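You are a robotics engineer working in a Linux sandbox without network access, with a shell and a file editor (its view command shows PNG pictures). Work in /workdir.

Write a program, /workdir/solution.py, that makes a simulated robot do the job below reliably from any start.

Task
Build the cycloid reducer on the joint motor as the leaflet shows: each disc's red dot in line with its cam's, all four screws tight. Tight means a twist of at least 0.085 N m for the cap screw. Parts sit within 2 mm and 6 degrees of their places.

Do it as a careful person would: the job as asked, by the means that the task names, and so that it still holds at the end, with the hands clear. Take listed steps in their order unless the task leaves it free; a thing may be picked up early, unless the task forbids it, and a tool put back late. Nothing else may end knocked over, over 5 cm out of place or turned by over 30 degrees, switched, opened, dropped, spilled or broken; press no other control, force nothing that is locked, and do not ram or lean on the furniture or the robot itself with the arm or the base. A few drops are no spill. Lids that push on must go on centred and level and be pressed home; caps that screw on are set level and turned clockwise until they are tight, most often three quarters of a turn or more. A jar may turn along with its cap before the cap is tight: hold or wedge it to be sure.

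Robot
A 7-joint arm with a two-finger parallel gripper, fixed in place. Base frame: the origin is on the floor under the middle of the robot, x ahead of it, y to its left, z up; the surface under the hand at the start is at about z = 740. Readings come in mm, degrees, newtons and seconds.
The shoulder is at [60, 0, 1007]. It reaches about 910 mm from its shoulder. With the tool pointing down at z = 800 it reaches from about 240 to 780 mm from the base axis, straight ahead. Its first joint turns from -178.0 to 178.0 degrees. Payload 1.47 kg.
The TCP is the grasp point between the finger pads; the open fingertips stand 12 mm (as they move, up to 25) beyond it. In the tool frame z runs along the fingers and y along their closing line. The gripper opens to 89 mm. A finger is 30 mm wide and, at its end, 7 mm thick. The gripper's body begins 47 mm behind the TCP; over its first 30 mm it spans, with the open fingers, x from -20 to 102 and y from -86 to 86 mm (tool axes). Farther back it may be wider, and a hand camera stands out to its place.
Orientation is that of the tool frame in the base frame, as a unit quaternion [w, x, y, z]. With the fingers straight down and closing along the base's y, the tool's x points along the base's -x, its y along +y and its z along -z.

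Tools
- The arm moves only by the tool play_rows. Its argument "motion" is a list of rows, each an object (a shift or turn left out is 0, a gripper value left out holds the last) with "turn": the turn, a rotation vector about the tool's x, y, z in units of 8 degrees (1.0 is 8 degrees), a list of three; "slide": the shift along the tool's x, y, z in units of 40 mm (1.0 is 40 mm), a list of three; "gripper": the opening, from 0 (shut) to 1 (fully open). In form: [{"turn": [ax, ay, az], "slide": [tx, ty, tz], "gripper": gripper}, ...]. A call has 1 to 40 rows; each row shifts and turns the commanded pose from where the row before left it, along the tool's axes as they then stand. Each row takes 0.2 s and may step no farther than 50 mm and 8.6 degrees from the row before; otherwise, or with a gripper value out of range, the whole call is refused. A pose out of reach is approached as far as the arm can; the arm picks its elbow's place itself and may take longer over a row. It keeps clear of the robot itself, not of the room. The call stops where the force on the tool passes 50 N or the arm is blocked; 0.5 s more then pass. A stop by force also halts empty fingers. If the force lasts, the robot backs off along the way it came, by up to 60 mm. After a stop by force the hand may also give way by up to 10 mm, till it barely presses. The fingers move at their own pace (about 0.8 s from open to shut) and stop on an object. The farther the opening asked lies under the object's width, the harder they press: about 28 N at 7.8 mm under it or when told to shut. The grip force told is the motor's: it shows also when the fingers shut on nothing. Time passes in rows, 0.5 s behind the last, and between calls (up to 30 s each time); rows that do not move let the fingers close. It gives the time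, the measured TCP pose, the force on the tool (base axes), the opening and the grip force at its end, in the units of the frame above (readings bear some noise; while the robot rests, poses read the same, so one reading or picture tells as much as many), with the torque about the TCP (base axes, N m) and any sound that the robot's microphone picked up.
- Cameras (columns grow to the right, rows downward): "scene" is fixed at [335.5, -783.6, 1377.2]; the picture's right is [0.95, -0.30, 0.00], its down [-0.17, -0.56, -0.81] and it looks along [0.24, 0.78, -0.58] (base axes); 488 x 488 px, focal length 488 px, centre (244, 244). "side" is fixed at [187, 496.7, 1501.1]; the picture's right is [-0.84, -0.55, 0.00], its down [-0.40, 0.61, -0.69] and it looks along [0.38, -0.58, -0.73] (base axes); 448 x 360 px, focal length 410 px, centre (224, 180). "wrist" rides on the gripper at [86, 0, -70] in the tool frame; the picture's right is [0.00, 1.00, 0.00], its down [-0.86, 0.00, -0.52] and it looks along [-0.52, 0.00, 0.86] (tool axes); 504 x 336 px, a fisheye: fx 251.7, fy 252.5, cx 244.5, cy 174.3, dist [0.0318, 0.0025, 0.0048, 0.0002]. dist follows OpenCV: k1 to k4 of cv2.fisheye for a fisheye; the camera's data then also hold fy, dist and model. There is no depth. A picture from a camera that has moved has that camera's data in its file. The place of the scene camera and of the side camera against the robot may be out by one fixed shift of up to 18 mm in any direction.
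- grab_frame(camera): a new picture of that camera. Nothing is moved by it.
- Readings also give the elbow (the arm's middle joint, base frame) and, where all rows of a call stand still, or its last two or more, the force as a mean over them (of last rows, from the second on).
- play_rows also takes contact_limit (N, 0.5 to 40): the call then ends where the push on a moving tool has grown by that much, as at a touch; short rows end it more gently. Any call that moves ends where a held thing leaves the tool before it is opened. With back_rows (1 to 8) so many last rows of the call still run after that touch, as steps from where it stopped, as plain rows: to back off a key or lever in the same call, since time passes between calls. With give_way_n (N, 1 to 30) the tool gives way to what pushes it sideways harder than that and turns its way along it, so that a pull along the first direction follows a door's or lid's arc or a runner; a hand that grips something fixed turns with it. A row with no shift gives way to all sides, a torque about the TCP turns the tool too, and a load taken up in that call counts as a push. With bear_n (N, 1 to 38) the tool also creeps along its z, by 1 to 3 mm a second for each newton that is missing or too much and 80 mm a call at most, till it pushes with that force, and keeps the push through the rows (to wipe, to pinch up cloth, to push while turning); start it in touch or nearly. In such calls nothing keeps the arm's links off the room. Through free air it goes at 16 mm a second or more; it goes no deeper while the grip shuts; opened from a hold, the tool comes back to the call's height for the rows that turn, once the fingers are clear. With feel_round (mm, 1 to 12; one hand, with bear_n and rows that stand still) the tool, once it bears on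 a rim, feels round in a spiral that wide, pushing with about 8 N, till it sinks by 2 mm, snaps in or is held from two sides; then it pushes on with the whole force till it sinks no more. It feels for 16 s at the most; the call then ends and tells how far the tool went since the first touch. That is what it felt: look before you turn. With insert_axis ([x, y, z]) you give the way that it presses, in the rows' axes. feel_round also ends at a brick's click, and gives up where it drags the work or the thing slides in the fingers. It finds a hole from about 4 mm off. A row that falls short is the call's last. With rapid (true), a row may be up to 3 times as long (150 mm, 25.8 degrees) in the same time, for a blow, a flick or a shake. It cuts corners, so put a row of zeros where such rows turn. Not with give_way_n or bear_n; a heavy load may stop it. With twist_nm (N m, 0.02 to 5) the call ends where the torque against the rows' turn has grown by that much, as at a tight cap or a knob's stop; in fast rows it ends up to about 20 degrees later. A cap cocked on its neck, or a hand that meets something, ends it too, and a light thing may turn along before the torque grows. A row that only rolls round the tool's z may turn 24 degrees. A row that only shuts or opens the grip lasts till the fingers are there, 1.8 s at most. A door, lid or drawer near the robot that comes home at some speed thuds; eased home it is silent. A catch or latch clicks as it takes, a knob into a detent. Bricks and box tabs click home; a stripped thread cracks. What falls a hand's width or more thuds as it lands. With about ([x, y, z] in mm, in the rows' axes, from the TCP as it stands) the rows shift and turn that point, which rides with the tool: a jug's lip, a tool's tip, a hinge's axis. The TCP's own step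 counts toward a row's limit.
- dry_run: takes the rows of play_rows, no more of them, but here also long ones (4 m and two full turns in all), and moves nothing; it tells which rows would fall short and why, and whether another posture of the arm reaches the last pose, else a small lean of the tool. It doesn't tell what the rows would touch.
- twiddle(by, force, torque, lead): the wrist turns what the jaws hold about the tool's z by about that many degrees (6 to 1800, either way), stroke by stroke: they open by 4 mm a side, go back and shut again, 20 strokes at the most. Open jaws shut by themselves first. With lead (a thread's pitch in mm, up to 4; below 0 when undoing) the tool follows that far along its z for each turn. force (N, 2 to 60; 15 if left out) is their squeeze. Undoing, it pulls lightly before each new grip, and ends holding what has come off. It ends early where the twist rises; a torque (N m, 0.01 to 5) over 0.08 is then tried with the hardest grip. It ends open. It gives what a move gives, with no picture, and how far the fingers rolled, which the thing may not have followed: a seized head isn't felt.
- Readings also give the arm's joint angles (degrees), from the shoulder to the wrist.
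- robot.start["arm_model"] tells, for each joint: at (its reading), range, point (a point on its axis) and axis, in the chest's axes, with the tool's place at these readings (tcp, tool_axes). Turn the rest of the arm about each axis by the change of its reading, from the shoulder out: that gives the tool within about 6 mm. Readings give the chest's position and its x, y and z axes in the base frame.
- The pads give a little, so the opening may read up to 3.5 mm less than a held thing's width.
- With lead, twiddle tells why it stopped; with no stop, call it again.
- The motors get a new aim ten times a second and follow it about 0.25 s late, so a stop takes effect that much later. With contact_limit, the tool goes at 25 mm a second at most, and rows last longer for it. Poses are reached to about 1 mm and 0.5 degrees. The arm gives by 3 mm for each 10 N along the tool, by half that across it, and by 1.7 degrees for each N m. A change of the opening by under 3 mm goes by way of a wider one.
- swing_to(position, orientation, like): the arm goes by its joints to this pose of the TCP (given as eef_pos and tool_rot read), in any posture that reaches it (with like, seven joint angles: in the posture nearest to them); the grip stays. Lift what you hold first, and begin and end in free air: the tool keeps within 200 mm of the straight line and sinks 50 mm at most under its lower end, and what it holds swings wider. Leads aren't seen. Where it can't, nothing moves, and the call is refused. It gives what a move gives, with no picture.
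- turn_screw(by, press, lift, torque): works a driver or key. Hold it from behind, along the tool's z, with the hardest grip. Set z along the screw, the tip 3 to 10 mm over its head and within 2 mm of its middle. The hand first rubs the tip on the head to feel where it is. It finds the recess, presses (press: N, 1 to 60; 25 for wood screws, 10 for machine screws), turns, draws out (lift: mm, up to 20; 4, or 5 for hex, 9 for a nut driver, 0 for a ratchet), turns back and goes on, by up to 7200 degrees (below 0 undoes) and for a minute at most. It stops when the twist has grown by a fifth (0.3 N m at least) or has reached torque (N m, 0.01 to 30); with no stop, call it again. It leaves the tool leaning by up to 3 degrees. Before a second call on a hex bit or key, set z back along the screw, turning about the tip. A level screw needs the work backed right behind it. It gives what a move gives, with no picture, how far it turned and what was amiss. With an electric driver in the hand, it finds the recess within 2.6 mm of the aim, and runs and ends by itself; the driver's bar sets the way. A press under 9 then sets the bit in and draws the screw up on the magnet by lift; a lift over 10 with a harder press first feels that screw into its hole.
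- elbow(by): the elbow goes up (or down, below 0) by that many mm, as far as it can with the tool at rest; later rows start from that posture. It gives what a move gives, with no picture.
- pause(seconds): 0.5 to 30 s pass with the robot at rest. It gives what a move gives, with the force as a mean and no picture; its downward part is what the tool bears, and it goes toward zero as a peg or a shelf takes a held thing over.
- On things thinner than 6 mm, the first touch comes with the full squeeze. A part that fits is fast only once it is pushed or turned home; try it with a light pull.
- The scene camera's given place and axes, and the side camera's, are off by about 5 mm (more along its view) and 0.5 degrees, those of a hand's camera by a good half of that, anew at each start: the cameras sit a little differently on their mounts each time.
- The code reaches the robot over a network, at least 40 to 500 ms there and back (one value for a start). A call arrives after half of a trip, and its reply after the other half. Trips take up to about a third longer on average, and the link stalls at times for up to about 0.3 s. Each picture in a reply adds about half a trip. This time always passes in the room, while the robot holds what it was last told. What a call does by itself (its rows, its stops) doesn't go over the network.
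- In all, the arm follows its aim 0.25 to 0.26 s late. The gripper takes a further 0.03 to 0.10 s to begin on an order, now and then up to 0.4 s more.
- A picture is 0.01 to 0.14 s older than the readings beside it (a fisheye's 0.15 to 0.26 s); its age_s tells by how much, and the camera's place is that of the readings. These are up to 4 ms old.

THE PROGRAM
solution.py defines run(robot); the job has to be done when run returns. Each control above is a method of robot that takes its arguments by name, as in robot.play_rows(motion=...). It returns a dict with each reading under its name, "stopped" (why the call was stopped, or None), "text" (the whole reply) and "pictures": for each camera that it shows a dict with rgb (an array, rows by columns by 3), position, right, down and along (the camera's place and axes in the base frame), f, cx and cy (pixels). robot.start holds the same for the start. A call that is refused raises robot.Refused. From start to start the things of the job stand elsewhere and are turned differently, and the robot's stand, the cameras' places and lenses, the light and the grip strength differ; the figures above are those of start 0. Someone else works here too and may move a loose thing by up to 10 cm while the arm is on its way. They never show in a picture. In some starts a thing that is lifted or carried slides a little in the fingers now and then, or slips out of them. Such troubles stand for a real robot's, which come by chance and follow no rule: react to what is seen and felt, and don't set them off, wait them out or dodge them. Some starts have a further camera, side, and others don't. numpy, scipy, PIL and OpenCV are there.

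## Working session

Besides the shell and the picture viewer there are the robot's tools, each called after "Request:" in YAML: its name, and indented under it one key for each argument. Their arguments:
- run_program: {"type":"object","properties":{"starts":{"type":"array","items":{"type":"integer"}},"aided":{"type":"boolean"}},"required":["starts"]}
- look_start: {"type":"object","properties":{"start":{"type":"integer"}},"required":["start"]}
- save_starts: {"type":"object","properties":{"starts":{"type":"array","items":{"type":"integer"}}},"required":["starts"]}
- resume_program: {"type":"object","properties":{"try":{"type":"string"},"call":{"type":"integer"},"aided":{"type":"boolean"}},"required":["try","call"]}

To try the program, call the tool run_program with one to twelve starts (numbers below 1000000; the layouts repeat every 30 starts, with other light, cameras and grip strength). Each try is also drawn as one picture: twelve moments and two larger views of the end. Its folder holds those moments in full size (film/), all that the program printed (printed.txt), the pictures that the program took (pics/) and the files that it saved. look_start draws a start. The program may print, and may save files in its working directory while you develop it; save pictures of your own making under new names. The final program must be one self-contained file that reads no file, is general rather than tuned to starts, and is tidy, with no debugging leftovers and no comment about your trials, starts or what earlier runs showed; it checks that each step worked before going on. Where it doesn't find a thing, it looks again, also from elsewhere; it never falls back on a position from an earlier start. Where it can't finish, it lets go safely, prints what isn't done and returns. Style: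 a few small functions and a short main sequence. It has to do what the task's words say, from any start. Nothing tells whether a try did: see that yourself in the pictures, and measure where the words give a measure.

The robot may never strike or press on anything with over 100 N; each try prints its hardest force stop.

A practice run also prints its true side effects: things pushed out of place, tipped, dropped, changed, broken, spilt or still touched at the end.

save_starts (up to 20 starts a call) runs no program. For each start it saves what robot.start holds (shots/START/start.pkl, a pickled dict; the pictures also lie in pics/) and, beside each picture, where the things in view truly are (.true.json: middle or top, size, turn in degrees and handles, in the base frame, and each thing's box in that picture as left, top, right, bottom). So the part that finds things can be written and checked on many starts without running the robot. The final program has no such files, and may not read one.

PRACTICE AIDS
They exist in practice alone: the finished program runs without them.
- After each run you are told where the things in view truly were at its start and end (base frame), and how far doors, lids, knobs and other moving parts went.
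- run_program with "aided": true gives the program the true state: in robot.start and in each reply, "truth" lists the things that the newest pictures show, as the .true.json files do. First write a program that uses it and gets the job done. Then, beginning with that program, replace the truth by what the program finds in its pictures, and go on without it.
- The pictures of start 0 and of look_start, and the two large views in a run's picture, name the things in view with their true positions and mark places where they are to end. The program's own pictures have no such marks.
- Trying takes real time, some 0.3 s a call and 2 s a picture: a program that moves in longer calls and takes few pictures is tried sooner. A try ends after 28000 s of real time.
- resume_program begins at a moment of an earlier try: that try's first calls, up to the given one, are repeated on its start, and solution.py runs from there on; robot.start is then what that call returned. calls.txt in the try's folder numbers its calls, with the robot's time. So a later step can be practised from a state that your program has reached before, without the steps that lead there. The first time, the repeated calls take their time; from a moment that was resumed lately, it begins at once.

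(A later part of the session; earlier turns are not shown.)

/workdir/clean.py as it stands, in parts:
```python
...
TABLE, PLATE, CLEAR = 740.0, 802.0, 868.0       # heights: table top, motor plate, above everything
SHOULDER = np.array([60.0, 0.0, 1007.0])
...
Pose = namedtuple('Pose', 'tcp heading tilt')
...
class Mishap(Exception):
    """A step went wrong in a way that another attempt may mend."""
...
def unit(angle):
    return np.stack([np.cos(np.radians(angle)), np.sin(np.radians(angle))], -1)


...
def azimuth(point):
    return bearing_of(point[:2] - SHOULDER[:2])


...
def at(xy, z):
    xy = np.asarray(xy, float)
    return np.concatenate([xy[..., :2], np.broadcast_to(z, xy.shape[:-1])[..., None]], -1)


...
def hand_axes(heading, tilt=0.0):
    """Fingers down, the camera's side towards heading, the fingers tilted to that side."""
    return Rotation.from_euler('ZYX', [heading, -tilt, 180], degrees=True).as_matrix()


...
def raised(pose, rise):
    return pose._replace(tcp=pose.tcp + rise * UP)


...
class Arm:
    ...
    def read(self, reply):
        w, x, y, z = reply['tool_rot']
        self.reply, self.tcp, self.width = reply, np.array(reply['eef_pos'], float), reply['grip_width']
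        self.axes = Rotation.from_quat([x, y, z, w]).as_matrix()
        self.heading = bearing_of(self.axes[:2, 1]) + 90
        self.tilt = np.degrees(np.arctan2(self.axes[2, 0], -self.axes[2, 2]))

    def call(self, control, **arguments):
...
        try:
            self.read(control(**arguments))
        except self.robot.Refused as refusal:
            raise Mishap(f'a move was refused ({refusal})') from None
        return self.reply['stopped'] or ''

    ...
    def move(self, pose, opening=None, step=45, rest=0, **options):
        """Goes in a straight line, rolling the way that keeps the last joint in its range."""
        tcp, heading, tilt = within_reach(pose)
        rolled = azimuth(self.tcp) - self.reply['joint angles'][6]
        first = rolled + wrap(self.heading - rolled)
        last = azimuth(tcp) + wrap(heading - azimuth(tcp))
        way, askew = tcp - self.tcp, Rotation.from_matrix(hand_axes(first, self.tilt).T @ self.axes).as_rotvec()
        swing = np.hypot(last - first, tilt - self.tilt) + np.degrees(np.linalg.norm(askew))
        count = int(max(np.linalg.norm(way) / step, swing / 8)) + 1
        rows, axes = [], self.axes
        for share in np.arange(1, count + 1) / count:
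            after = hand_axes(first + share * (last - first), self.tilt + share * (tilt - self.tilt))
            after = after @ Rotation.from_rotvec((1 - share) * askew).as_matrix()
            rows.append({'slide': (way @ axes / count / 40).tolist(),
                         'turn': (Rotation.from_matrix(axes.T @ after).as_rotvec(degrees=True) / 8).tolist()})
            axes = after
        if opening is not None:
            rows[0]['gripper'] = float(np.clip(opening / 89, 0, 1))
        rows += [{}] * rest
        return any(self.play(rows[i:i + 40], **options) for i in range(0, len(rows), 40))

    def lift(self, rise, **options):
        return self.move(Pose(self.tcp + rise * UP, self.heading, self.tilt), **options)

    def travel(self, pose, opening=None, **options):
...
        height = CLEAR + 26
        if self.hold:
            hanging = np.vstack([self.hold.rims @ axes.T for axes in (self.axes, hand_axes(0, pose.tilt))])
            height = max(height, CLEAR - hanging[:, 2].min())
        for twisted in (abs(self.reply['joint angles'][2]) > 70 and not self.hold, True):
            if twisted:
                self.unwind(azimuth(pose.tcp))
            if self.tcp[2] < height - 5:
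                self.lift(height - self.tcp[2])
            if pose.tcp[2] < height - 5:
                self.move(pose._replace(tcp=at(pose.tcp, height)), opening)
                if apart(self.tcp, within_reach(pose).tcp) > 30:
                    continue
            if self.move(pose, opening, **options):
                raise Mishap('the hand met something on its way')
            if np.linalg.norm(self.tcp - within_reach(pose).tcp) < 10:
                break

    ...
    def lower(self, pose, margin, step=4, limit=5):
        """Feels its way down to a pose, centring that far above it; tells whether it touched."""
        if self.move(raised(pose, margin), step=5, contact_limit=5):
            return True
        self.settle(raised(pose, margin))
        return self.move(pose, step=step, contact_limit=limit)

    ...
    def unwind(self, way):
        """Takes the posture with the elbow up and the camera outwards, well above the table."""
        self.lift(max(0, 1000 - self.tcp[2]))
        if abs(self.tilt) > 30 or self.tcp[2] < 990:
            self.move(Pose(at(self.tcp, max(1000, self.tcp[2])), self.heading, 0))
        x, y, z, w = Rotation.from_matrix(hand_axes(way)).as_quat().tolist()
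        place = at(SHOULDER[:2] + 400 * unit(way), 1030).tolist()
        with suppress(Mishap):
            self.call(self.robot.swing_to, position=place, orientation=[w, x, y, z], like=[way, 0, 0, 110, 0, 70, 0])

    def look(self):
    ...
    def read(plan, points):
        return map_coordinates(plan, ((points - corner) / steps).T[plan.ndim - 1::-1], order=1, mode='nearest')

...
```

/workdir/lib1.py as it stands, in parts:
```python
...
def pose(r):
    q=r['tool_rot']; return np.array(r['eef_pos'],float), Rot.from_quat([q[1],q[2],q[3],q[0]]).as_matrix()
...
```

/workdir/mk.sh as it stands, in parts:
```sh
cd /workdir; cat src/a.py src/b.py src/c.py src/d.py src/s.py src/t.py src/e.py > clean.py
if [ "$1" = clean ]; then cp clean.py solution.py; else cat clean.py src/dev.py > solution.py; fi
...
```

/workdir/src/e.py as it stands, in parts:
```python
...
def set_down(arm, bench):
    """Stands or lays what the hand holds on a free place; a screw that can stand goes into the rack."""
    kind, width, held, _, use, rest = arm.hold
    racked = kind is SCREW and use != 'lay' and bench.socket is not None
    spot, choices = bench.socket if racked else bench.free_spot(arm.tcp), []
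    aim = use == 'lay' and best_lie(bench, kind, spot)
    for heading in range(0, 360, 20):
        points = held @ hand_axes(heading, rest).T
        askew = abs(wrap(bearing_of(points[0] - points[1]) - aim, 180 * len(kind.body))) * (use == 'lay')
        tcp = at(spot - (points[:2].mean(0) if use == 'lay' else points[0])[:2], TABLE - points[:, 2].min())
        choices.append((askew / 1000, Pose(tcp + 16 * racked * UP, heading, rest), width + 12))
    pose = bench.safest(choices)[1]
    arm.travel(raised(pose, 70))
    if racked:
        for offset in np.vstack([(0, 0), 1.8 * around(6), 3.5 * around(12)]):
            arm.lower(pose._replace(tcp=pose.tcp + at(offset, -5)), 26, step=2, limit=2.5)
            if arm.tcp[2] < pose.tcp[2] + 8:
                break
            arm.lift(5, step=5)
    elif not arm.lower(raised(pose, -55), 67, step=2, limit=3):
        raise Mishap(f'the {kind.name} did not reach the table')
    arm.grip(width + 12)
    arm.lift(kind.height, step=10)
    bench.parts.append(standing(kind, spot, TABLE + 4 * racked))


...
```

```bash
cd /workdir && cut -c1-260 runs/027_start216/log.txt
```

```text
1689.3 #1   SHORT [441.4 280.3 802.4] ([441.6 279.8 894.0] -81.0 47.9) [61.0 83.0 -35.0 35.0 176.0 -95.0 -51.0] 
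1690.3 #2   SHORT [441.0 280.0 805.8] ([460.7 302.5 894.0] 260 49.5) [61.0 82.0 -35.0 36.0 176.0 -95.0 -51.0] 
1691.3 #3   SHORT [440.8 279.9 805.3] ([460.7 302.5 837.2] 260 49.5) [61.0 82.0 -35.0 36.0 176.0 -95.0 -51.0] 
1692.5 #4   SHORT [439.6 277.5 845.3] ([440.8 279.9 1000.0] -81.4 47.8) [62.0 75.0 -34.0 42.0 174.0 -95.0 -53.0] unwind
1694.7 #5 REFUSED swing_to it found no way there; nothing moved
1694.7 #5   unwind [31.0 31.0 9.0 70.0 175.0 -79.0 -59.0] HOLD
1696.6 #6   SHORT [448.1 286.9 952.0] ([460.7 302.5 894.0] 260 49.5) [50.0 53.0 -16.0 47.0 175.0 -95.0 -51.0] 
1697.6 #7   SHORT [447.7 286.8 946.9] ([460.7 302.5 837.2] 260 49.5) [50.0 54.0 -16.0 47.0 175.0 -95.0 -50.0] 
1697.6 #8     free [447.5 286.7 931.4] F [-0.3 -0.7 0.1]
1699.2 #8   SHORT [447.5 286.7 931.4] ([460.7 302.5 779.2] 260 49.5) [50.0 57.0 -16.0 46.0 174.0 -95.0 -49.0] 
1700.2 #9   SHORT [447.6 286.1 921.0] ([460.7 302.5 779.2] 260 49.5) [51.0 58.0 -16.0 46.0 173.0 -95.0 -48.0] 
1701.2 #10   SHORT [447.1 286.0 918.3] ([454.1 294.3 850.1] 260 49.5) [51.0 58.0 -16.0 46.0 173.0 -95.0 -48.0] 
1702.2 #11   SHORT [446.2 285.6 916.4] ([451.6 291.5 871.9] 260 49.5) [51.0 59.0 -16.0 46.0 173.0 -95.0 -47.0] 
1703.2 #12   SHORT [445.6 284.4 915.3] ([449.8 289.8 882.1] 260 49.5) [52.0 59.0 -16.0 46.0 172.0 -95.0 -47.0] 
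1703.2 #13     free [445.2 284.0 863.6] F [-1.0 -0.9 0.1]
1709.5 #14     free [444.0 283.7 851.5] F [-0.5 0.3 0.0]
1711.7 #15     free [443.1 284.0 839.8] F [0.1 -0.1 -0.3]
1714.1 #15   SHORT [443.1 284.0 839.8] ([460.7 302.5 712.2] 260 49.5) [52.0 70.0 -15.0 41.0 170.0 -94.0 -41.0] 
1716.9 #17   SHORT [441.9 283.4 848.7] ([443.1 284.0 895.9] 266.5 34.2) [54.0 70.0 -21.0 41.0 175.0 -95.0 -44.0] 
1717.9 #18   SHORT [440.7 281.2 867.3] ([441.9 283.4 1000.0] 266.5 34.3) [54.0 66.0 -20.0 44.0 174.0 -95.0 -44.0] unwind
1724.2 #20   unwind [48.0 -15.0 2.0 122.0 0.0 73.0 -0.0] 
```

```bash
cd /workdir && python3 - <<'P'
def sub(f,a,b):
    s=open(f).read(); assert s.count(a)==1,(f,a,s.count(a)); open(f,'w').write(s.replace(a,b))
e='src/e.py'; c='src/c.py'
sub(c,"azimuth(self.tcp) - self.reply['joint angles'][6]\n","azimuth(self.tcp) - self.reply['joint angles'][6] / 4\n")
sub(c,"""            hanging = np.vstack([self.hold.rims @ axes.T for axes in (self.axes, hand_axes(0, pose.tilt))])
            height = max(height, CLEAR - hanging[:, 2].min())
""","""            hanging = [self.hold.rims @ hand_axes(0, tilt)[2] for tilt in (self.tilt, min(self.tilt, 20), pose.tilt)]
            height = max(height, CLEAR - np.min(hanging))
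""")
sub(c,"""                self.lift(height - self.tcp[2])
            if pose""","""                self.lift(height - self.tcp[2])
            if self.tilt > 40:      # turning with the wrist stretched out would flip it
                self.move(Pose(self.tcp, self.heading, 20))
            if pose""")
sub(c,"""        x, y, z, w = Rotation.from_matrix(hand_axes(way)).as_quat().tolist()
        place = at(SHOULDER[:2] + 400 * unit(way), 1030).tolist()
        with suppress(Mishap):
            self.call(self.robot.swing_to, position=place, orientation=[w, x, y, z], like=[way, 0, 0, 110, 0, 70, 0])
""","""        for aim in (way, way + 15, way - 15, way + 35, way - 35):
            x, y, z, w = Rotation.from_matrix(hand_axes(aim)).as_quat().tolist()
            with suppress(Mishap):
                self.call(self.robot.swing_to, position=at(SHOULDER[:2] + 400 * unit(aim), 1030).tolist(),
                          orientation=[w, x, y, z], like=[aim, 0, 0, 110, 0, 70, 0])
                return
""")
sub(e,"""        raise Mishap(f'the {kind.name} did not reach the table')
""","""        plain = Pose(at(spot, TABLE + 15), arm.heading, 0)
        arm.travel(raised(plain, 90))
        arm.lower(plain, 75, step=2, limit=3)
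""")
P
sh mk.sh; awk 'length>120{print NR": "length": "$0}' clean.py; sed -n '/^class Arm/,/def look_from/p' clean.py; sed -n '/^def best_lie/,/^def fetch/p' clean.py; tail -5 solution.py
```

```text
1180 clean.py
class Arm:
    """The robot's calls, with the last readings and what the hand holds."""

    def __init__(self, robot):
        self.robot, self.mount, self.hold, self.squeeze = robot, np.zeros(6), None, 0
        self.read(robot.start)

    def read(self, reply):
        w, x, y, z = reply['tool_rot']
        self.reply, self.tcp, self.width = reply, np.array(reply['eef_pos'], float), reply['grip_width']
        self.axes = Rotation.from_quat([x, y, z, w]).as_matrix()
        self.heading = bearing_of(self.axes[:2, 1]) + 90
        self.tilt = np.degrees(np.arctan2(self.axes[2, 0], -self.axes[2, 2]))

    def call(self, control, **arguments):
        """Runs a control that moves the arm; tells why it was stopped, if it was."""
        try:
            self.read(control(**arguments))
        except self.robot.Refused as refusal:
            raise Mishap(f'a move was refused ({refusal})') from None
        return self.reply['stopped'] or ''

    def play(self, rows, **options):
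        stopped, hold = self.call(self.robot.play_rows, motion=rows, **options), self.hold
        if hold and (self.width < hold.width - 3 or 'left the tool' in stopped):
            self.call(self.robot.play_rows, motion=[{}] * 4)
            pinched = self.width > self.squeeze + 2
            self.hold = hold._replace(width=self.width, use='lay', rest=0) if pinched else None
            raise Mishap(f'the {hold.kind.name} slipped {"in" if pinched else "out of"} the fingers')
        return stopped

    def move(self, pose, opening=None, step=45, rest=0, **options):
        """Goes in a straight line, rolling the way that keeps the last joint in its range."""
        tcp, heading, tilt = within_reach(pose)
        rolled = azimuth(self.tcp) - self.reply['joint angles'][6] / 4
        first = rolled + wrap(self.heading - rolled)
        last = azimuth(tcp) + wrap(heading - azimuth(tcp))
        way, askew = tcp - self.tcp, Rotation.from_matrix(hand_axes(first, self.tilt).T @ self.axes).as_rotvec()
        swing = np.hypot(last - first, tilt - self.tilt) + np.degrees(np.linalg.norm(askew))
        count = int(max(np.linalg.norm(way) / step, swing / 8)) + 1
        rows, axes = [], self.axes
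        for share in np.arange(1, count + 1) / count:
            after = hand_axes(first + share * (last - first), self.tilt + share * (tilt - self.tilt))
            after = after @ Rotation.from_rotvec((1 - share) * askew).as_matrix()
            rows.append({'slide': (way @ axes / count / 40).tolist(),
                         'turn': (Rotation.from_matrix(axes.T @ after).as_rotvec(degrees=True) / 8).tolist()})
            axes = after
        if opening is not None:
            rows[0]['gripper'] = float(np.clip(opening / 89, 0, 1))
        rows += [{}] * rest
        return any(self.play(rows[i:i + 40], **options) for i in range(0, len(rows), 40))

    def lift(self, rise, **options):
        return self.move(Pose(self.tcp + rise * UP, self.heading, self.tilt), **options)

    def travel(self, pose, opening=None, **options):
        """Goes to a pose by a way above everything on the table, from another posture if it falls short."""
        height = CLEAR + 26
        if self.hold:
            hanging = [self.hold.rims @ hand_axes(0, tilt)[2] for tilt in (self.tilt, min(self.tilt, 20), pose.tilt)]
            height = max(height, CLEAR - np.min(hanging))
        for twisted in (abs(self.reply['joint angles'][2]) > 70 and not self.hold, True):
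            if twisted:
                self.unwind(azimuth(pose.tcp))
            if self.tcp[2] < height - 5:
                self.lift(height - self.tcp[2])
            if self.tilt > 40:      # turning with the wrist stretched out would flip it
                self.move(Pose(self.tcp, self.heading, 20))
            if pose.tcp[2] < height - 5:
                self.move(pose._replace(tcp=at(pose.tcp, height)), opening)
                if apart(self.tcp, within_reach(pose).tcp) > 30:
                    continue
            if self.move(pose, opening, **options):
                raise Mishap('the hand met something on its way')
            if np.linalg.norm(self.tcp - within_reach(pose).tcp) < 10:
                break

    def settle(self, pose):
        """Takes out the error that a move leaves."""
        for gain in (1, 1 / 2, 1 / 3, 1 / 4):
            self.move(pose._replace(tcp=self.tcp + gain * (pose.tcp - self.tcp)))
            if apart(self.tcp, pose.tcp) < 0.35:
                break

    def lower(self, pose, margin, step=4, limit=5):
        """Feels its way down to a pose, centring that far above it; tells whether it touched."""
        if self.move(raised(pose, margin), step=5, contact_limit=5):
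            return True
        self.settle(raised(pose, margin))
        return self.move(pose, step=step, contact_limit=limit)

    def grip(self, opening):
        self.hold, self.squeeze = None, float(np.clip(opening, 0, 89))
        self.play([{'gripper': self.squeeze / 89}])

    def twiddle(self, by, force=20, torque=0.1):
        """Turns a screw with the fingers; tells whether the twist rose to that torque."""
        self.hold = None
        return 'torque asked for' in self.call(self.robot.twiddle, by=by, force=force, torque=torque, lead=0.3)

    def unwind(self, way):
        """Takes the posture with the elbow up and the camera outwards, well above the table."""
        self.lift(max(0, 1000 - self.tcp[2]))
        if abs(self.tilt) > 30 or self.tcp[2] < 990:
            self.move(Pose(at(self.tcp, max(1000, self.tcp[2])), self.heading, 0))
        for aim in (way, way + 15, way - 15, way + 35, way - 35):
            x, y, z, w = Rotation.from_matrix(hand_axes(aim)).as_quat().tolist()
            with suppress(Mishap):
                self.call(self.robot.swing_to, position=at(SHOULDER[:2] + 400 * unit(aim), 1030).tolist(),
                          orientation=[w, x, y, z], like=[aim, 0, 0, 110, 0, 70, 0])
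                return

    def look(self):
        picture = self.robot.grab_frame(camera='wrist')['pictures']['wrist']
        return View(picture, self.mount, self.width, Pose(self.tcp, self.heading, self.tilt))

    def look_from(self, pose, opening=89):
def best_lie(bench, kind, spot):
    """The way that the foot of a part lying at a spot should point, for the hand to stand it up."""
    lean = 120 if kind is FLANGE else 89
    lying = [Part(kind, spot, TABLE + kind.radius, turn, lean, 0) for turn in range(0, 360, 20)]
    return bench.safest([grasp for part in lying for grasp in tipped_grasps(part)]).part.turn


def set_down(arm, bench):
    """Stands or lays what the hand holds on a free place; a screw that can stand goes into the rack."""
    kind, width, held, _, use, rest = arm.hold
    racked = kind is SCREW and use != 'lay' and bench.socket is not None
    spot, choices = bench.socket if racked else bench.free_spot(arm.tcp), []
    aim = use == 'lay' and best_lie(bench, kind, spot)
    for heading in range(0, 360, 20):
        points = held @ hand_axes(heading, rest).T
        askew = abs(wrap(bearing_of(points[0] - points[1]) - aim, 180 * len(kind.body))) * (use == 'lay')
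        tcp = at(spot - (points[:2].mean(0) if use == 'lay' else points[0])[:2], TABLE - points[:, 2].min())
        choices.append((askew / 1000, Pose(tcp + 16 * racked * UP, heading, rest), width + 12))
    pose = bench.safest(choices)[1]
    arm.travel(raised(pose, 70))
    if racked:
        for offset in np.vstack([(0, 0), 1.8 * around(6), 3.5 * around(12)]):
            arm.lower(pose._replace(tcp=pose.tcp + at(offset, -5)), 26, step=2, limit=2.5)
            if arm.tcp[2] < pose.tcp[2] + 8:
                break
            arm.lift(5, step=5)
    elif not arm.lower(raised(pose, -55), 67, step=2, limit=3):
        plain = Pose(at(spot, TABLE + 15), arm.heading, 0)
        arm.travel(raised(plain, 90))
        arm.lower(plain, 75, step=2, limit=3)
    arm.grip(width + 12)
    arm.lift(kind.height, step=10)
    bench.parts.append(standing(kind, spot, TABLE + 4 * racked))


def gather(arm, bench, seat):
    """Stands up on a free place a part of this kind that has fallen, if there is one."""
    for _ in range(7):
        with retrying():
            if arm.hold:
                set_down(arm, bench)
            stray = bench.search(seat.kind)
            if not stray:
                return
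            pick(arm, bench, stray, seat)
            if arm.hold.use != 'lay':
                return set_down(arm, bench)


def fetch(arm, bench, seat):
def run(robot):
    try: _run(Counted(robot))
    except Exception: log(traceback.format_exc()); raise
    finally:
        import resource; log('END',resource.getrusage(0).ru_maxrss//1024,'MB')
```

Request:
run_program:
  starts: [250,251,252,253,254,255,256,257,258,259,246,249]

```text
start 250: the program ran to its end; ended at 4990 s after 3049 calls; force stops 1, the hardest at 50 N; side effects: cy roller0 on the floor; picture: runs/028_start250/film.png
truly, at the start (base frame, mm): brass cam middle [536.0, -114.0, 745.0], turned -82.0 degrees; cycloid disc middle [825.0, 124.0, 745.0], turned 43.0 degrees; black cam middle [684.0, 40.0, 745.0], turned 59.0 degrees; cycloid disc middle [789.0, 252.0, 745.0], turned 157.0 degrees; steel roller middle [548.0, 22.0, 746.0], turned 0.0 degrees; steel roller middle [513.0, 265.0, 762.0], turned -105.0 degrees; steel roller middle [693.0, 151.0, 762.0], turned 6.0 degrees; steel roller middle [707.0, 239.0, 762.0], turned 116.0 degrees; steel roller middle [541.0, -47.0, 762.0], turned -108.0 degrees; steel roller middle [798.0, -161.0, 762.0], turned -105.0 degrees; steel roller middle [513.0, 20.0, 762.0], turned 151.0 degrees; steel roller middle [492.0, 190.0, 762.0], turned -171.0 degrees; output flange middle [596.0, -205.0, 767.0], turned 114.0 degrees; ball bearing middle [502.0, -247.0, 745.0], turned 113.0 degrees; reducer cover middle [716.0, -200.0, 767.0], turned -75.0 degrees; cap screw middle [594.0, -367.0, 772.0], turned -90.0 degrees
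truly, at the end (base frame, mm): brass cam middle [657.0, -72.0, 807.0], turned -90.0 degrees; cycloid disc middle [657.0, -69.0, 818.0], turned 90.0 degrees; black cam middle [657.0, -68.0, 818.0], turned -90.0 degrees; cycloid disc middle [657.0, -71.0, 807.0], turned -91.0 degrees; steel roller middle [1120.0, -504.0, 6.0], turned -29.0 degrees; steel roller middle [681.0, -45.0, 814.0], turned -56.0 degrees; steel roller middle [657.0, -105.0, 814.0], turned -5.0 degrees; steel roller middle [657.0, -35.0, 814.0], turned 97.0 degrees; steel roller middle [692.0, -70.0, 814.0], turned 172.0 degrees; steel roller middle [633.0, -45.0, 814.0], turned -54.0 degrees; steel roller middle [682.0, -94.0, 814.0], turned -164.0 degrees; steel roller middle [622.0, -70.0, 814.0], turned 79.0 degrees; output flange middle [596.0, -205.0, 767.0], turned 114.0 degrees; ball bearing middle [502.0, -247.0, 745.0], turned 113.0 degrees; reducer cover middle [716.0, -200.0, 767.0], turned -75.0 degrees; cap screw middle [594.0, -367.0, 772.0], turned -90.0 degrees
Trying again: the grip missed the brass cam.
Trying again: the disc slipped out of the fingers.
Trying again: the roller slipped out of the fingers.
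Trying again: the roller slipped out of the fingers.
Trying again: the roller slipped out of the fingers.
Trying again: the grip missed the roller.
Trying again: the grip missed the roller.
Trying again: the grip missed the roller.
Trying again: the grip missed the roller.
Trying again: the grip missed the roller.
Trying again: the grip missed the roller.
Trying again: the hand met something on its way.
Trying again: the grip missed the roller.
Trying again: no roller was found.
Trying again: the fingers did not get down beside the roller.
Trying again: the grip missed the roller.
Trying again: the grip missed the roller.
Trying again: the grip missed the roller.
Trying again: the grip missed the roller.
Trying again: the grip missed the roller.
Trying again: the grip missed the roller.
Trying again: the fingers did not get down beside the roller.
Trying again: the fingers did not get down beside the roller.
Trying again: the grip missed the roller.
Trying again: the grip missed the roller.
Trying again: the grip missed the roller.
Trying again: the grip missed the roller.
Trying again: the grip missed the roller.
Trying again: the grip missed the roller.
Trying again: the grip missed the roller.
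Trying again: the grip missed the roller.
Trying again: no roller was found.
Trying again: the grip missed the roller.
Trying again: the grip missed the roller.
Trying again: the grip missed the roller.
Trying again: the grip missed the roller.
Trying again: the grip missed the roller.
Trying again: the grip missed the roller.
Trying again: the grip missed the roller.
Trying again: no roller was found.
Stopped: the roller could not be fitted. Not done: roller, flange, bearing, cover, screw, screw, screw, screw, tightening the screws

start 251: the program ran to its end; ended at 2592 s after 1150 calls; force stops 0; side effects: none; picture: runs/028_start251/film.png
truly, at the start (base frame, mm): brass cam middle [556.0, 68.0, 745.0], turned -25.0 degrees; cycloid disc middle [747.0, 210.0, 745.0], turned -66.0 degrees; black cam middle [550.0, 16.0, 745.0], turned 62.0 degrees; cycloid disc middle [601.0, 201.0, 745.0], turned -40.0 degrees; steel roller middle [417.0, -9.0, 762.0], turned 165.0 degrees; steel roller middle [372.0, -92.0, 762.0], turned 39.0 degrees; steel roller middle [511.0, -160.0, 762.0], turned 93.0 degrees; steel roller middle [543.0, -219.0, 762.0], turned 32.0 degrees; steel roller middle [627.0, 324.0, 762.0], turned -13.0 degrees; steel roller middle [673.0, 16.0, 762.0], turned -56.0 degrees; steel roller middle [473.0, -18.0, 762.0], turned -5.0 degrees; steel roller middle [643.0, -26.0, 762.0], turned 5.0 degrees; output flange middle [431.0, -115.0, 767.0], turned -69.0 degrees; ball bearing middle [384.0, -289.0, 745.0], turned -125.0 degrees; reducer cover middle [666.0, -300.0, 767.0], turned 69.0 degrees; cap screw middle [494.0, -367.0, 772.0], turned -90.0 degrees
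truly, at the end (base frame, mm): brass cam middle [557.0, -72.0, 807.0], turned -90.0 degrees; cycloid disc middle [557.0, -69.0, 818.0], turned 89.0 degrees; cycloid disc middle [557.0, -71.0, 807.0], turned -89.0 degrees; steel roller middle [532.0, -46.0, 814.0], turned -150.0 degrees; steel roller middle [532.0, -95.0, 814.0], turned 14.0 degrees; steel roller middle [522.0, -70.0, 814.0], turned 23.0 degrees; steel roller middle [582.0, -45.0, 814.0], turned 9.0 degrees; steel roller middle [582.0, -95.0, 814.0], turned 3.0 degrees; steel roller middle [557.0, -105.0, 814.0], turned -77.0 degrees; steel roller middle [592.0, -70.0, 814.0], turned -95.0 degrees; steel roller middle [557.0, -35.0, 814.0], turned 5.0 degrees; output flange middle [557.0, -70.0, 831.0], turned -92.0 degrees; ball bearing middle [558.0, -70.0, 840.0], turned -93.0 degrees; reducer cover middle [558.0, -70.0, 829.0], turned 90.0 degrees; cap screw middle [594.0, -33.0, 823.0], turned -75.0 degrees; cap screw middle [520.0, -33.0, 823.0], turned -70.0 degrees
Trying again: the roller slipped out of the fingers.
The reducer is built.

start 252: the program ran to its end; ended at 3320 s after 1504 calls; force stops 0; side effects: none; picture: runs/028_start252/film.png
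truly, at the start (base frame, mm): brass cam middle [632.0, -167.0, 745.0], turned -76.0 degrees; cycloid disc middle [731.0, -52.0, 745.0], turned -129.0 degrees; black cam middle [783.0, 207.0, 745.0], turned 94.0 degrees; cycloid disc middle [651.0, 257.0, 745.0], turned -83.0 degrees; steel roller middle [615.0, 86.0, 762.0], turned -2.0 degrees; steel roller middle [652.0, 155.0, 762.0], turned -65.0 degrees; steel roller middle [498.0, 252.0, 748.0], turned -167.0 degrees; steel roller middle [672.0, 116.0, 762.0], turned -49.0 degrees; steel roller middle [799.0, -88.0, 762.0], turned 170.0 degrees; steel roller middle [718.0, 112.0, 762.0], turned 62.0 degrees; steel roller middle [465.0, 49.0, 762.0], turned 21.0 degrees; steel roller middle [542.0, 286.0, 762.0], turned 93.0 degrees; output flange middle [565.0, -470.0, 767.0], turned -126.0 degrees; ball bearing middle [459.0, -62.0, 745.0], turned -150.0 degrees; reducer cover middle [715.0, -231.0, 767.0], turned -103.0 degrees; cap screw middle [544.0, -367.0, 772.0], turned -90.0 degrees
truly, at the end (base frame, mm): brass cam middle [607.0, -72.0, 807.0], turned -90.0 degrees; cycloid disc middle [607.0, -69.0, 818.0], turned 90.0 degrees; black cam middle [607.0, -68.0, 818.0], turned -90.0 degrees; cycloid disc middle [607.0, -71.0, 807.0], turned -90.0 degrees; steel roller middle [572.0, -70.0, 814.0], turned -102.0 degrees; steel roller middle [607.0, -105.0, 814.0], turned -76.0 degrees; steel roller middle [582.0, -95.0, 814.0], turned 6.0 degrees; steel roller middle [642.0, -70.0, 814.0], turned -147.0 degrees; steel roller middle [582.0, -46.0, 814.0], turned 30.0 degrees; steel roller middle [632.0, -95.0, 814.0], turned 136.0 degrees; steel roller middle [631.0, -45.0, 814.0], turned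 -34.0 degrees; steel roller middle [607.0, -35.0, 814.0], turned 61.0 degrees; output flange middle [607.0, -70.0, 831.0], turned 1.0 degrees; ball bearing middle [607.0, -70.0, 840.0], turned -136.0 degrees; reducer cover middle [607.0, -70.0, 829.0], turned -90.0 degrees; cap screw middle [570.0, -33.0, 823.0], turned -63.0 degrees
Trying again: the roller slipped out of the fingers.
Trying again: the roller slipped out of the fingers.
Trying again: the roller slipped out of the fingers.
The reducer is built.

start 253: the program ran to its end; ended at 2289 s after 1091 calls; force stops 0; side effects: none; picture: runs/028_start253/film.png
truly, at the start (base frame, mm): brass cam middle [405.0, 274.0, 745.0], turned 113.0 degrees; cycloid disc middle [352.0, 734.0, 745.0], turned 51.0 degrees; black cam middle [460.0, 533.0, 745.0], turned -106.0 degrees; cycloid disc middle [246.0, 760.0, 745.0], turned 23.0 degrees; steel roller middle [279.0, 662.0, 762.0], turned -12.0 degrees; steel roller middle [378.0, 580.0, 762.0], turned 15.0 degrees; steel roller middle [239.0, 403.0, 762.0], turned -17.0 degrees; steel roller middle [56.0, 641.0, 762.0], turned 43.0 degrees; steel roller middle [151.0, 485.0, 762.0], turned 70.0 degrees; steel roller middle [283.0, 443.0, 762.0], turned -27.0 degrees; steel roller middle [256.0, 481.0, 762.0], turned -24.0 degrees; steel roller middle [393.0, 358.0, 762.0], turned 5.0 degrees; output flange middle [563.0, 345.0, 767.0], turned 41.0 degrees; ball bearing middle [485.0, 611.0, 745.0], turned 135.0 degrees; reducer cover middle [511.0, 449.0, 767.0], turned -25.0 degrees; cap screw middle [538.0, 231.0, 772.0], turned -45.0 degrees
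truly, at the end (base frame, mm): cycloid disc middle [373.0, 486.0, 807.0], turned -44.0 degrees; black cam middle [371.0, 488.0, 818.0], turned -45.0 degrees; cycloid disc middle [372.0, 487.0, 818.0], turned 135.0 degrees; steel roller middle [397.0, 461.0, 814.0], turned -36.0 degrees; steel roller middle [348.0, 511.0, 814.0], turned 0.0 degrees; steel roller middle [397.0, 511.0, 814.0], turned 88.0 degrees; steel roller middle [372.0, 521.0, 814.0], turned -10.0 degrees; steel roller middle [348.0, 461.0, 814.0], turned 40.0 degrees; steel roller middle [372.0, 451.0, 814.0], turned -45.0 degrees; output flange middle [373.0, 486.0, 831.0], turned 45.0 degrees; ball bearing middle [373.0, 486.0, 840.0], turned 133.0 degrees; reducer cover middle [373.0, 487.0, 829.0], turned -45.0 degrees; cap screw middle [425.0, 486.0, 823.0], turned -41.0 degrees; cap screw middle [319.0, 486.0, 823.0], turned -29.0 degrees; cap screw middle [372.0, 539.0, 823.0], turned -35.0 degrees; cap screw middle [372.0, 433.0, 823.0], turned -34.0 degrees
The reducer is built.

start 254: the program ran to its end; ended at 2489 s after 1363 calls; force stops 0; side effects: none; picture: runs/028_start254/film.png
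truly, at the start (base frame, mm): brass cam middle [488.0, 411.0, 745.0], turned -93.0 degrees; cycloid disc middle [422.0, 619.0, 745.0], turned 111.0 degrees; black cam middle [564.0, 470.0, 745.0], turned 152.0 degrees; cycloid disc middle [272.0, 776.0, 745.0], turned 143.0 degrees; steel roller middle [544.0, 421.0, 762.0], turned 104.0 degrees; steel roller middle [159.0, 777.0, 762.0], turned -121.0 degrees; steel roller middle [471.0, 258.0, 762.0], turned 38.0 degrees; steel roller middle [358.0, 542.0, 762.0], turned 88.0 degrees; steel roller middle [150.0, 657.0, 746.0], turned 45.0 degrees; steel roller middle [293.0, 585.0, 762.0], turned 154.0 degrees; steel roller middle [446.0, 695.0, 762.0], turned -122.0 degrees; steel roller middle [284.0, 693.0, 762.0], turned -108.0 degrees; output flange middle [644.0, 462.0, 767.0], turned 148.0 degrees; ball bearing middle [530.0, 346.0, 745.0], turned 176.0 degrees; reducer cover middle [370.0, 363.0, 767.0], turned -135.0 degrees; cap screw middle [609.0, 231.0, 772.0], turned -45.0 degrees
truly, at the end (base frame, mm): 
Trying again: the grip missed the disc.
The reducer is built.

start 255: the program ran to its end; ended at 3147 s after 1472 calls; force stops 0; side effects: none; picture: runs/028_start255/film.png
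truly, at the start (base frame, mm): brass cam middle [462.0, 295.0, 745.0], turned 52.0 degrees; cycloid disc middle [749.0, 135.0, 745.0], turned -136.0 degrees; black cam middle [764.0, -188.0, 745.0], turned -97.0 degrees; cycloid disc middle [641.0, 68.0, 745.0], turned -62.0 degrees; steel roller middle [647.0, 235.0, 762.0], turned -131.0 degrees; steel roller middle [586.0, 306.0, 762.0], turned -125.0 degrees; steel roller middle [408.0, -39.0, 762.0], turned -84.0 degrees; steel roller middle [734.0, 3.0, 762.0], turned -153.0 degrees; steel roller middle [771.0, -14.0, 762.0], turned -54.0 degrees; steel roller middle [647.0, -221.0, 762.0], turned -21.0 degrees; steel roller middle [624.0, 0.0, 762.0], turned 53.0 degrees; steel roller middle [459.0, 57.0, 762.0], turned -39.0 degrees; output flange middle [497.0, -28.0, 767.0], turned 46.0 degrees; ball bearing middle [534.0, -209.0, 745.0], turned 130.0 degrees; reducer cover middle [704.0, -310.0, 767.0], turned -99.0 degrees; cap screw middle [544.0, -367.0, 772.0], turned -90.0 degrees
truly, at the end (base frame, mm): brass cam middle [607.0, -72.0, 807.0], turned -90.0 degrees; cycloid disc middle [607.0, -71.0, 807.0], turned -89.0 degrees; black cam middle [607.0, -68.0, 818.0], turned -87.0 degrees; cycloid disc middle [607.0, -69.0, 818.0], turned 89.0 degrees; steel roller middle [607.0, -35.0, 814.0], turned -149.0 degrees; steel roller middle [607.0, -105.0, 814.0], turned -154.0 degrees; steel roller middle [582.0, -95.0, 814.0], turned -120.0 degrees; steel roller middle [642.0, -70.0, 814.0], turned 118.0 degrees; steel roller middle [572.0, -70.0, 814.0], turned -154.0 degrees; steel roller middle [582.0, -45.0, 814.0], turned 44.0 degrees; steel roller middle [632.0, -46.0, 814.0], turned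 99.0 degrees; steel roller middle [632.0, -95.0, 814.0], turned -5.0 degrees; output flange middle [607.0, -70.0, 831.0], turned -1.0 degrees; ball bearing middle [607.0, -71.0, 840.0], turned 141.0 degrees; reducer cover middle [606.0, -71.0, 829.0], turned -90.0 degrees; cap screw middle [570.0, -33.0, 823.0], turned -68.0 degrees
Trying again: the disc slipped out of the fingers.
Trying again: the disc slipped out of the fingers.
Trying again: the fingers did not get down beside the roller.
Trying again: the bearing slipped out of the fingers.
The reducer is built.

start 256: the program ran to its end; ended at 2111 s after 1042 calls; force stops 0; side effects: none; picture: runs/028_start256/film.png
truly, at the start (base frame, mm): brass cam middle [418.0, 193.0, 745.0], turned 116.0 degrees; cycloid disc middle [629.0, 45.0, 745.0], turned 20.0 degrees; black cam middle [656.0, -36.0, 745.0], turned -134.0 degrees; cycloid disc middle [351.0, 427.0, 745.0], turned 100.0 degrees; steel roller middle [672.0, 305.0, 762.0], turned 125.0 degrees; steel roller middle [501.0, 470.0, 762.0], turned 9.0 degrees; steel roller middle [329.0, 495.0, 762.0], turned 10.0 degrees; steel roller middle [369.0, 263.0, 762.0], turned -108.0 degrees; steel roller middle [500.0, 238.0, 762.0], turned 103.0 degrees; steel roller middle [699.0, 48.0, 762.0], turned 41.0 degrees; steel roller middle [657.0, 127.0, 762.0], turned -147.0 degrees; steel roller middle [423.0, 35.0, 762.0], turned -122.0 degrees; output flange middle [379.0, -35.0, 767.0], turned -73.0 degrees; ball bearing middle [384.0, 99.0, 745.0], turned 106.0 degrees; reducer cover middle [573.0, -74.0, 767.0], turned -9.0 degrees; cap screw middle [444.0, -167.0, 772.0], turned -90.0 degrees
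truly, at the end (base frame, mm): brass cam middle [507.0, 128.0, 807.0], turned -90.0 degrees; cycloid disc middle [507.0, 129.0, 807.0], turned -90.0 degrees; cycloid disc middle [507.0, 131.0, 818.0], turned 90.0 degrees; steel roller middle [472.0, 130.0, 814.0], turned -174.0 degrees; steel roller middle [532.0, 155.0, 814.0], turned -86.0 degrees; steel roller middle [482.0, 155.0, 814.0], turned -5.0 degrees; steel roller middle [482.0, 105.0, 814.0], turned 167.0 degrees; steel roller middle [532.0, 105.0, 814.0], turned 119.0 degrees; steel roller middle [542.0, 130.0, 814.0], turned 129.0 degrees; steel roller middle [507.0, 95.0, 814.0], turned -157.0 degrees; steel roller middle [507.0, 165.0, 814.0], turned -132.0 degrees; output flange middle [507.0, 130.0, 831.0], turned -89.0 degrees; ball bearing middle [508.0, 130.0, 840.0], turned 73.0 degrees; reducer cover middle [508.0, 130.0, 829.0], turned 0.0 degrees; cap screw middle [544.0, 92.0, 823.0], turned -78.0 degrees; cap screw middle [470.0, 167.0, 823.0], turned -66.0 degrees
The reducer is built.

start 257: the program ran to its end; ended at 2107 s after 1015 calls; force stops 0; side effects: none; picture: runs/028_start257/film.png
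truly, at the start (base frame, mm): brass cam middle [569.0, 356.0, 745.0], turned 12.0 degrees; cycloid disc middle [308.0, 251.0, 745.0], turned -108.0 degrees; black cam middle [411.0, 318.0, 745.0], turned -8.0 degrees; cycloid disc middle [313.0, 507.0, 745.0], turned -44.0 degrees; steel roller middle [94.0, 693.0, 762.0], turned 58.0 degrees; steel roller middle [273.0, 543.0, 762.0], turned 96.0 degrees; steel roller middle [24.0, 462.0, 762.0], turned 31.0 degrees; steel roller middle [402.0, 457.0, 762.0], turned 108.0 degrees; steel roller middle [222.0, 357.0, 762.0], turned 15.0 degrees; steel roller middle [455.0, 495.0, 762.0], turned 9.0 degrees; steel roller middle [243.0, 501.0, 762.0], turned -151.0 degrees; steel roller middle [480.0, 433.0, 762.0], turned -72.0 degrees; output flange middle [370.0, 176.0, 767.0], turned 40.0 degrees; ball bearing middle [566.0, 1.0, 745.0], turned -154.0 degrees; reducer cover middle [508.0, 273.0, 767.0], turned -7.0 degrees; cap screw middle [503.0, 125.0, 772.0], turned -45.0 degrees
truly, at the end (base frame, mm): brass cam middle [339.0, 379.0, 807.0], turned -45.0 degrees; cycloid disc middle [336.0, 381.0, 818.0], turned 135.0 degrees; cycloid disc middle [338.0, 380.0, 807.0], turned -45.0 degrees; steel roller middle [302.0, 380.0, 814.0], turned 58.0 degrees; steel roller middle [362.0, 355.0, 814.0], turned 72.0 degrees; steel roller middle [337.0, 345.0, 814.0], turned -60.0 degrees; steel roller middle [372.0, 380.0, 814.0], turned 148.0 degrees; steel roller middle [362.0, 405.0, 814.0], turned 79.0 degrees; steel roller middle [312.0, 355.0, 814.0], turned 94.0 degrees; steel roller middle [312.0, 405.0, 814.0], turned -176.0 degrees; steel roller middle [337.0, 415.0, 814.0], turned -122.0 degrees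; output flange middle [337.0, 380.0, 831.0], turned 44.0 degrees; ball bearing middle [337.0, 380.0, 840.0], turned -111.0 degrees; reducer cover middle [337.0, 380.0, 829.0], turned 45.0 degrees; cap screw middle [284.0, 380.0, 823.0], turned -28.0 degrees; cap screw middle [337.0, 433.0, 823.0], turned -35.0 degrees
The reducer is built.

start 258: the program ran to its end; ended at 2325 s after 1178 calls; force stops 0; side effects: none; picture: runs/028_start258/film.png
truly, at the start (base frame, mm): brass cam middle [51.0, 517.0, 745.0], turned 23.0 degrees; cycloid disc middle [527.0, 465.0, 745.0], turned 130.0 degrees; black cam middle [321.0, 496.0, 745.0], turned -141.0 degrees; cycloid disc middle [313.0, 611.0, 745.0], turned -46.0 degrees; steel roller middle [152.0, 396.0, 762.0], turned 146.0 degrees; steel roller middle [269.0, 547.0, 762.0], turned 174.0 degrees; steel roller middle [220.0, 339.0, 762.0], turned -90.0 degrees; steel roller middle [474.0, 269.0, 762.0], turned -99.0 degrees; steel roller middle [309.0, 409.0, 746.0], turned -136.0 degrees; steel roller middle [110.0, 596.0, 762.0], turned 134.0 degrees; steel roller middle [298.0, 311.0, 762.0], turned -88.0 degrees; steel roller middle [275.0, 289.0, 762.0], turned 86.0 degrees; output flange middle [421.0, 142.0, 767.0], turned 65.0 degrees; ball bearing middle [379.0, 232.0, 745.0], turned 70.0 degrees; reducer cover middle [620.0, 304.0, 767.0], turned -74.0 degrees; cap screw middle [573.0, 125.0, 772.0], turned -45.0 degrees
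truly, at the end (base frame, mm): brass cam middle [409.0, 379.0, 807.0], turned -45.0 degrees; cycloid disc middle [407.0, 381.0, 818.0], turned 134.0 degrees; black cam middle [406.0, 382.0, 818.0], turned -45.0 degrees; cycloid disc middle [409.0, 380.0, 807.0], turned -45.0 degrees; steel roller middle [373.0, 380.0, 814.0], turned 156.0 degrees; steel roller middle [443.0, 380.0, 814.0], turned -167.0 degrees; steel roller middle [383.0, 355.0, 814.0], turned -15.0 degrees; steel roller middle [383.0, 405.0, 814.0], turned -83.0 degrees; steel roller middle [408.0, 345.0, 814.0], turned 114.0 degrees; steel roller middle [433.0, 405.0, 814.0], turned 179.0 degrees; steel roller middle [433.0, 355.0, 814.0], turned -94.0 degrees; steel roller middle [408.0, 415.0, 814.0], turned 35.0 degrees; output flange middle [408.0, 380.0, 831.0], turned 135.0 degrees; ball bearing middle [408.0, 381.0, 840.0], turned 81.0 degrees; reducer cover middle [408.0, 381.0, 829.0], turned -45.0 degrees; cap screw middle [355.0, 380.0, 823.0], turned -84.0 degrees
Trying again: the grip missed the bearing.
The reducer is built.

start 259: the program ran to its end; ended at 2460 s after 1180 calls; force stops 0; side effects: none; picture: runs/028_start259/film.png
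truly, at the start (base frame, mm): brass cam middle [614.0, -220.0, 745.0], turned 94.0 degrees; cycloid disc middle [568.0, -18.0, 745.0], turned 144.0 degrees; black cam middle [867.0, -56.0, 745.0], turned 41.0 degrees; cycloid disc middle [490.0, 184.0, 745.0], turned 7.0 degrees; steel roller middle [864.0, 118.0, 762.0], turned -55.0 degrees; steel roller middle [768.0, 37.0, 762.0], turned 48.0 degrees; steel roller middle [610.0, -178.0, 762.0], turned 84.0 degrees; steel roller middle [767.0, -102.0, 762.0], turned -145.0 degrees; steel roller middle [560.0, 277.0, 762.0], turned 35.0 degrees; steel roller middle [809.0, -27.0, 762.0], turned 130.0 degrees; steel roller middle [735.0, 91.0, 762.0], turned -105.0 degrees; steel roller middle [577.0, -112.0, 762.0], turned -33.0 degrees; output flange middle [509.0, -181.0, 767.0], turned 143.0 degrees; ball bearing middle [482.0, -14.0, 745.0], turned -153.0 degrees; reducer cover middle [785.0, -180.0, 767.0], turned -169.0 degrees; cap screw middle [594.0, -367.0, 772.0], turned -90.0 degrees
truly, at the end (base frame, mm): brass cam middle [657.0, -72.0, 807.0], turned -90.0 degrees; cycloid disc middle [657.0, -69.0, 818.0], turned 90.0 degrees; black cam middle [657.0, -68.0, 818.0], turned -90.0 degrees; cycloid disc middle [657.0, -71.0, 807.0], turned -89.0 degrees; steel roller middle [632.0, -95.0, 814.0], turned -100.0 degrees; steel roller middle [622.0, -70.0, 814.0], turned -31.0 degrees; steel roller middle [632.0, -46.0, 814.0], turned 149.0 degrees; steel roller middle [657.0, -105.0, 814.0], turned -85.0 degrees; steel roller middle [657.0, -35.0, 814.0], turned 6.0 degrees; steel roller middle [682.0, -45.0, 814.0], turned 84.0 degrees; steel roller middle [682.0, -95.0, 814.0], turned -70.0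 degrees; steel roller middle [692.0, -70.0, 814.0], turned -112.0 degrees; output flange middle [657.0, -70.0, 831.0], turned 179.0 degrees; ball bearing middle [657.0, -70.0, 840.0], turned -160.0 degrees; reducer cover middle [657.0, -70.0, 829.0], turned 180.0 degrees; cap screw middle [620.0, -33.0, 823.0], turned -82.0 degrees
The reducer is built.

start 246: the program ran to its end; ended at 3001 s after 1594 calls; force stops 0; side effects: none; picture: runs/028_start246/film.png
truly, at the start (base frame, mm): brass cam middle [264.0, 279.0, 745.0], turned -38.0 degrees; cycloid disc middle [-15.0, 605.0, 745.0], turned 6.0 degrees; black cam middle [528.0, 293.0, 745.0], turned -59.0 degrees; cycloid disc middle [211.0, 571.0, 745.0], turned -138.0 degrees; steel roller middle [259.0, 510.0, 762.0], turned 155.0 degrees; steel roller middle [244.0, 344.0, 762.0], turned 76.0 degrees; steel roller middle [455.0, 325.0, 762.0], turned 159.0 degrees; steel roller middle [303.0, 484.0, 762.0], turned -63.0 degrees; steel roller middle [314.0, 719.0, 762.0], turned -67.0 degrees; steel roller middle [278.0, 317.0, 762.0], turned -152.0 degrees; steel roller middle [267.0, 650.0, 762.0], turned 29.0 degrees; steel roller middle [370.0, 461.0, 762.0], turned 175.0 degrees; output flange middle [340.0, 234.0, 767.0], turned 4.0 degrees; ball bearing middle [412.0, 295.0, 745.0], turned -145.0 degrees; reducer cover middle [492.0, 409.0, 767.0], turned -58.0 degrees; cap screw middle [503.0, 125.0, 772.0], turned -45.0 degrees
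truly, at the end (base frame, mm): cycloid disc middle [336.0, 381.0, 818.0], turned 136.0 degrees; cycloid disc middle [338.0, 379.0, 807.0], turned -45.0 degrees; steel roller middle [312.0, 404.0, 814.0], turned 130.0 degrees; steel roller middle [302.0, 380.0, 814.0], turned 106.0 degrees; steel roller middle [337.0, 345.0, 814.0], turned 119.0 degrees; steel roller middle [362.0, 355.0, 814.0], turned -78.0 degrees; steel roller middle [337.0, 415.0, 814.0], turned -127.0 degrees; steel roller middle [362.0, 404.0, 814.0], turned -77.0 degrees; steel roller middle [372.0, 380.0, 814.0], turned 50.0 degrees; steel roller middle [312.0, 355.0, 814.0], turned -110.0 degrees; output flange middle [337.0, 380.0, 831.0], turned 47.0 degrees; ball bearing middle [338.0, 380.0, 840.0], turned -111.0 degrees; reducer cover middle [337.0, 381.0, 829.0], turned -45.0 degrees; cap screw middle [284.0, 380.0, 823.0], turned 173.0 degrees; cap screw middle [390.0, 380.0, 823.0], turned -36.0 degrees; cap screw middle [337.0, 433.0, 823.0], turned -28.0 degrees
Trying again: the screw is not on its seat.
Trying again: the grip missed the screw.
Trying again: the grip missed the screw.
Trying again: the grip missed the screw.
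The reducer is built.

start 249: the program ran to its end; ended at 2794 s after 1520 calls; force stops 0; side effects: none; picture: runs/028_start249/film.png
truly, at the start (base frame, mm): brass cam middle [499.0, 423.0, 745.0], turned -70.0 degrees; cycloid disc middle [-10.0, 562.0, 745.0], turned -52.0 degrees; black cam middle [327.0, 218.0, 745.0], turned -123.0 degrees; cycloid disc middle [114.0, 609.0, 745.0], turned -3.0 degrees; steel roller middle [120.0, 750.0, 762.0], turned 132.0 degrees; steel roller middle [275.0, 479.0, 762.0], turned 14.0 degrees; steel roller middle [261.0, 301.0, 762.0], turned -104.0 degrees; steel roller middle [303.0, 277.0, 762.0], turned -53.0 degrees; steel roller middle [235.0, 405.0, 762.0], turned -22.0 degrees; steel roller middle [208.0, 365.0, 762.0], turned -47.0 degrees; steel roller middle [256.0, 207.0, 762.0], turned -60.0 degrees; steel roller middle [243.0, 570.0, 762.0], turned 155.0 degrees; output flange middle [398.0, 178.0, 767.0], turned 36.0 degrees; ball bearing middle [313.0, 592.0, 745.0], turned -22.0 degrees; reducer cover middle [496.0, 255.0, 767.0], turned -18.0 degrees; cap screw middle [503.0, 125.0, 772.0], turned -45.0 degrees
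truly, at the end (base frame, mm): brass cam middle [339.0, 379.0, 807.0], turned -45.0 degrees; cycloid disc middle [337.0, 380.0, 818.0], turned 136.0 degrees; black cam middle [336.0, 381.0, 818.0], turned -45.0 degrees; cycloid disc middle [338.0, 379.0, 807.0], turned -45.0 degrees; steel roller middle [372.0, 380.0, 814.0], turned 88.0 degrees; steel roller middle [312.0, 404.0, 814.0], turned -12.0 degrees; steel roller middle [362.0, 355.0, 814.0], turned -119.0 degrees; steel roller middle [313.0, 355.0, 814.0], turned 33.0 degrees; steel roller middle [302.0, 380.0, 814.0], turned -2.0 degrees; steel roller middle [337.0, 415.0, 814.0], turned -118.0 degrees; steel roller middle [337.0, 345.0, 814.0], turned -110.0 degrees; steel roller middle [362.0, 405.0, 814.0], turned -144.0 degrees; output flange middle [337.0, 380.0, 831.0], turned 47.0 degrees; ball bearing middle [338.0, 380.0, 840.0], turned -37.0 degrees; reducer cover middle [338.0, 380.0, 829.0], turned 45.0 degrees; cap screw middle [284.0, 380.0, 823.0], turned -24.0 degrees
Trying again: the disc slipped out of the fingers.
Trying again: the disc slipped out of the fingers.
Trying again: the roller slipped out of the fingers.
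Trying again: the grip missed the screw.
The reducer is built.
```

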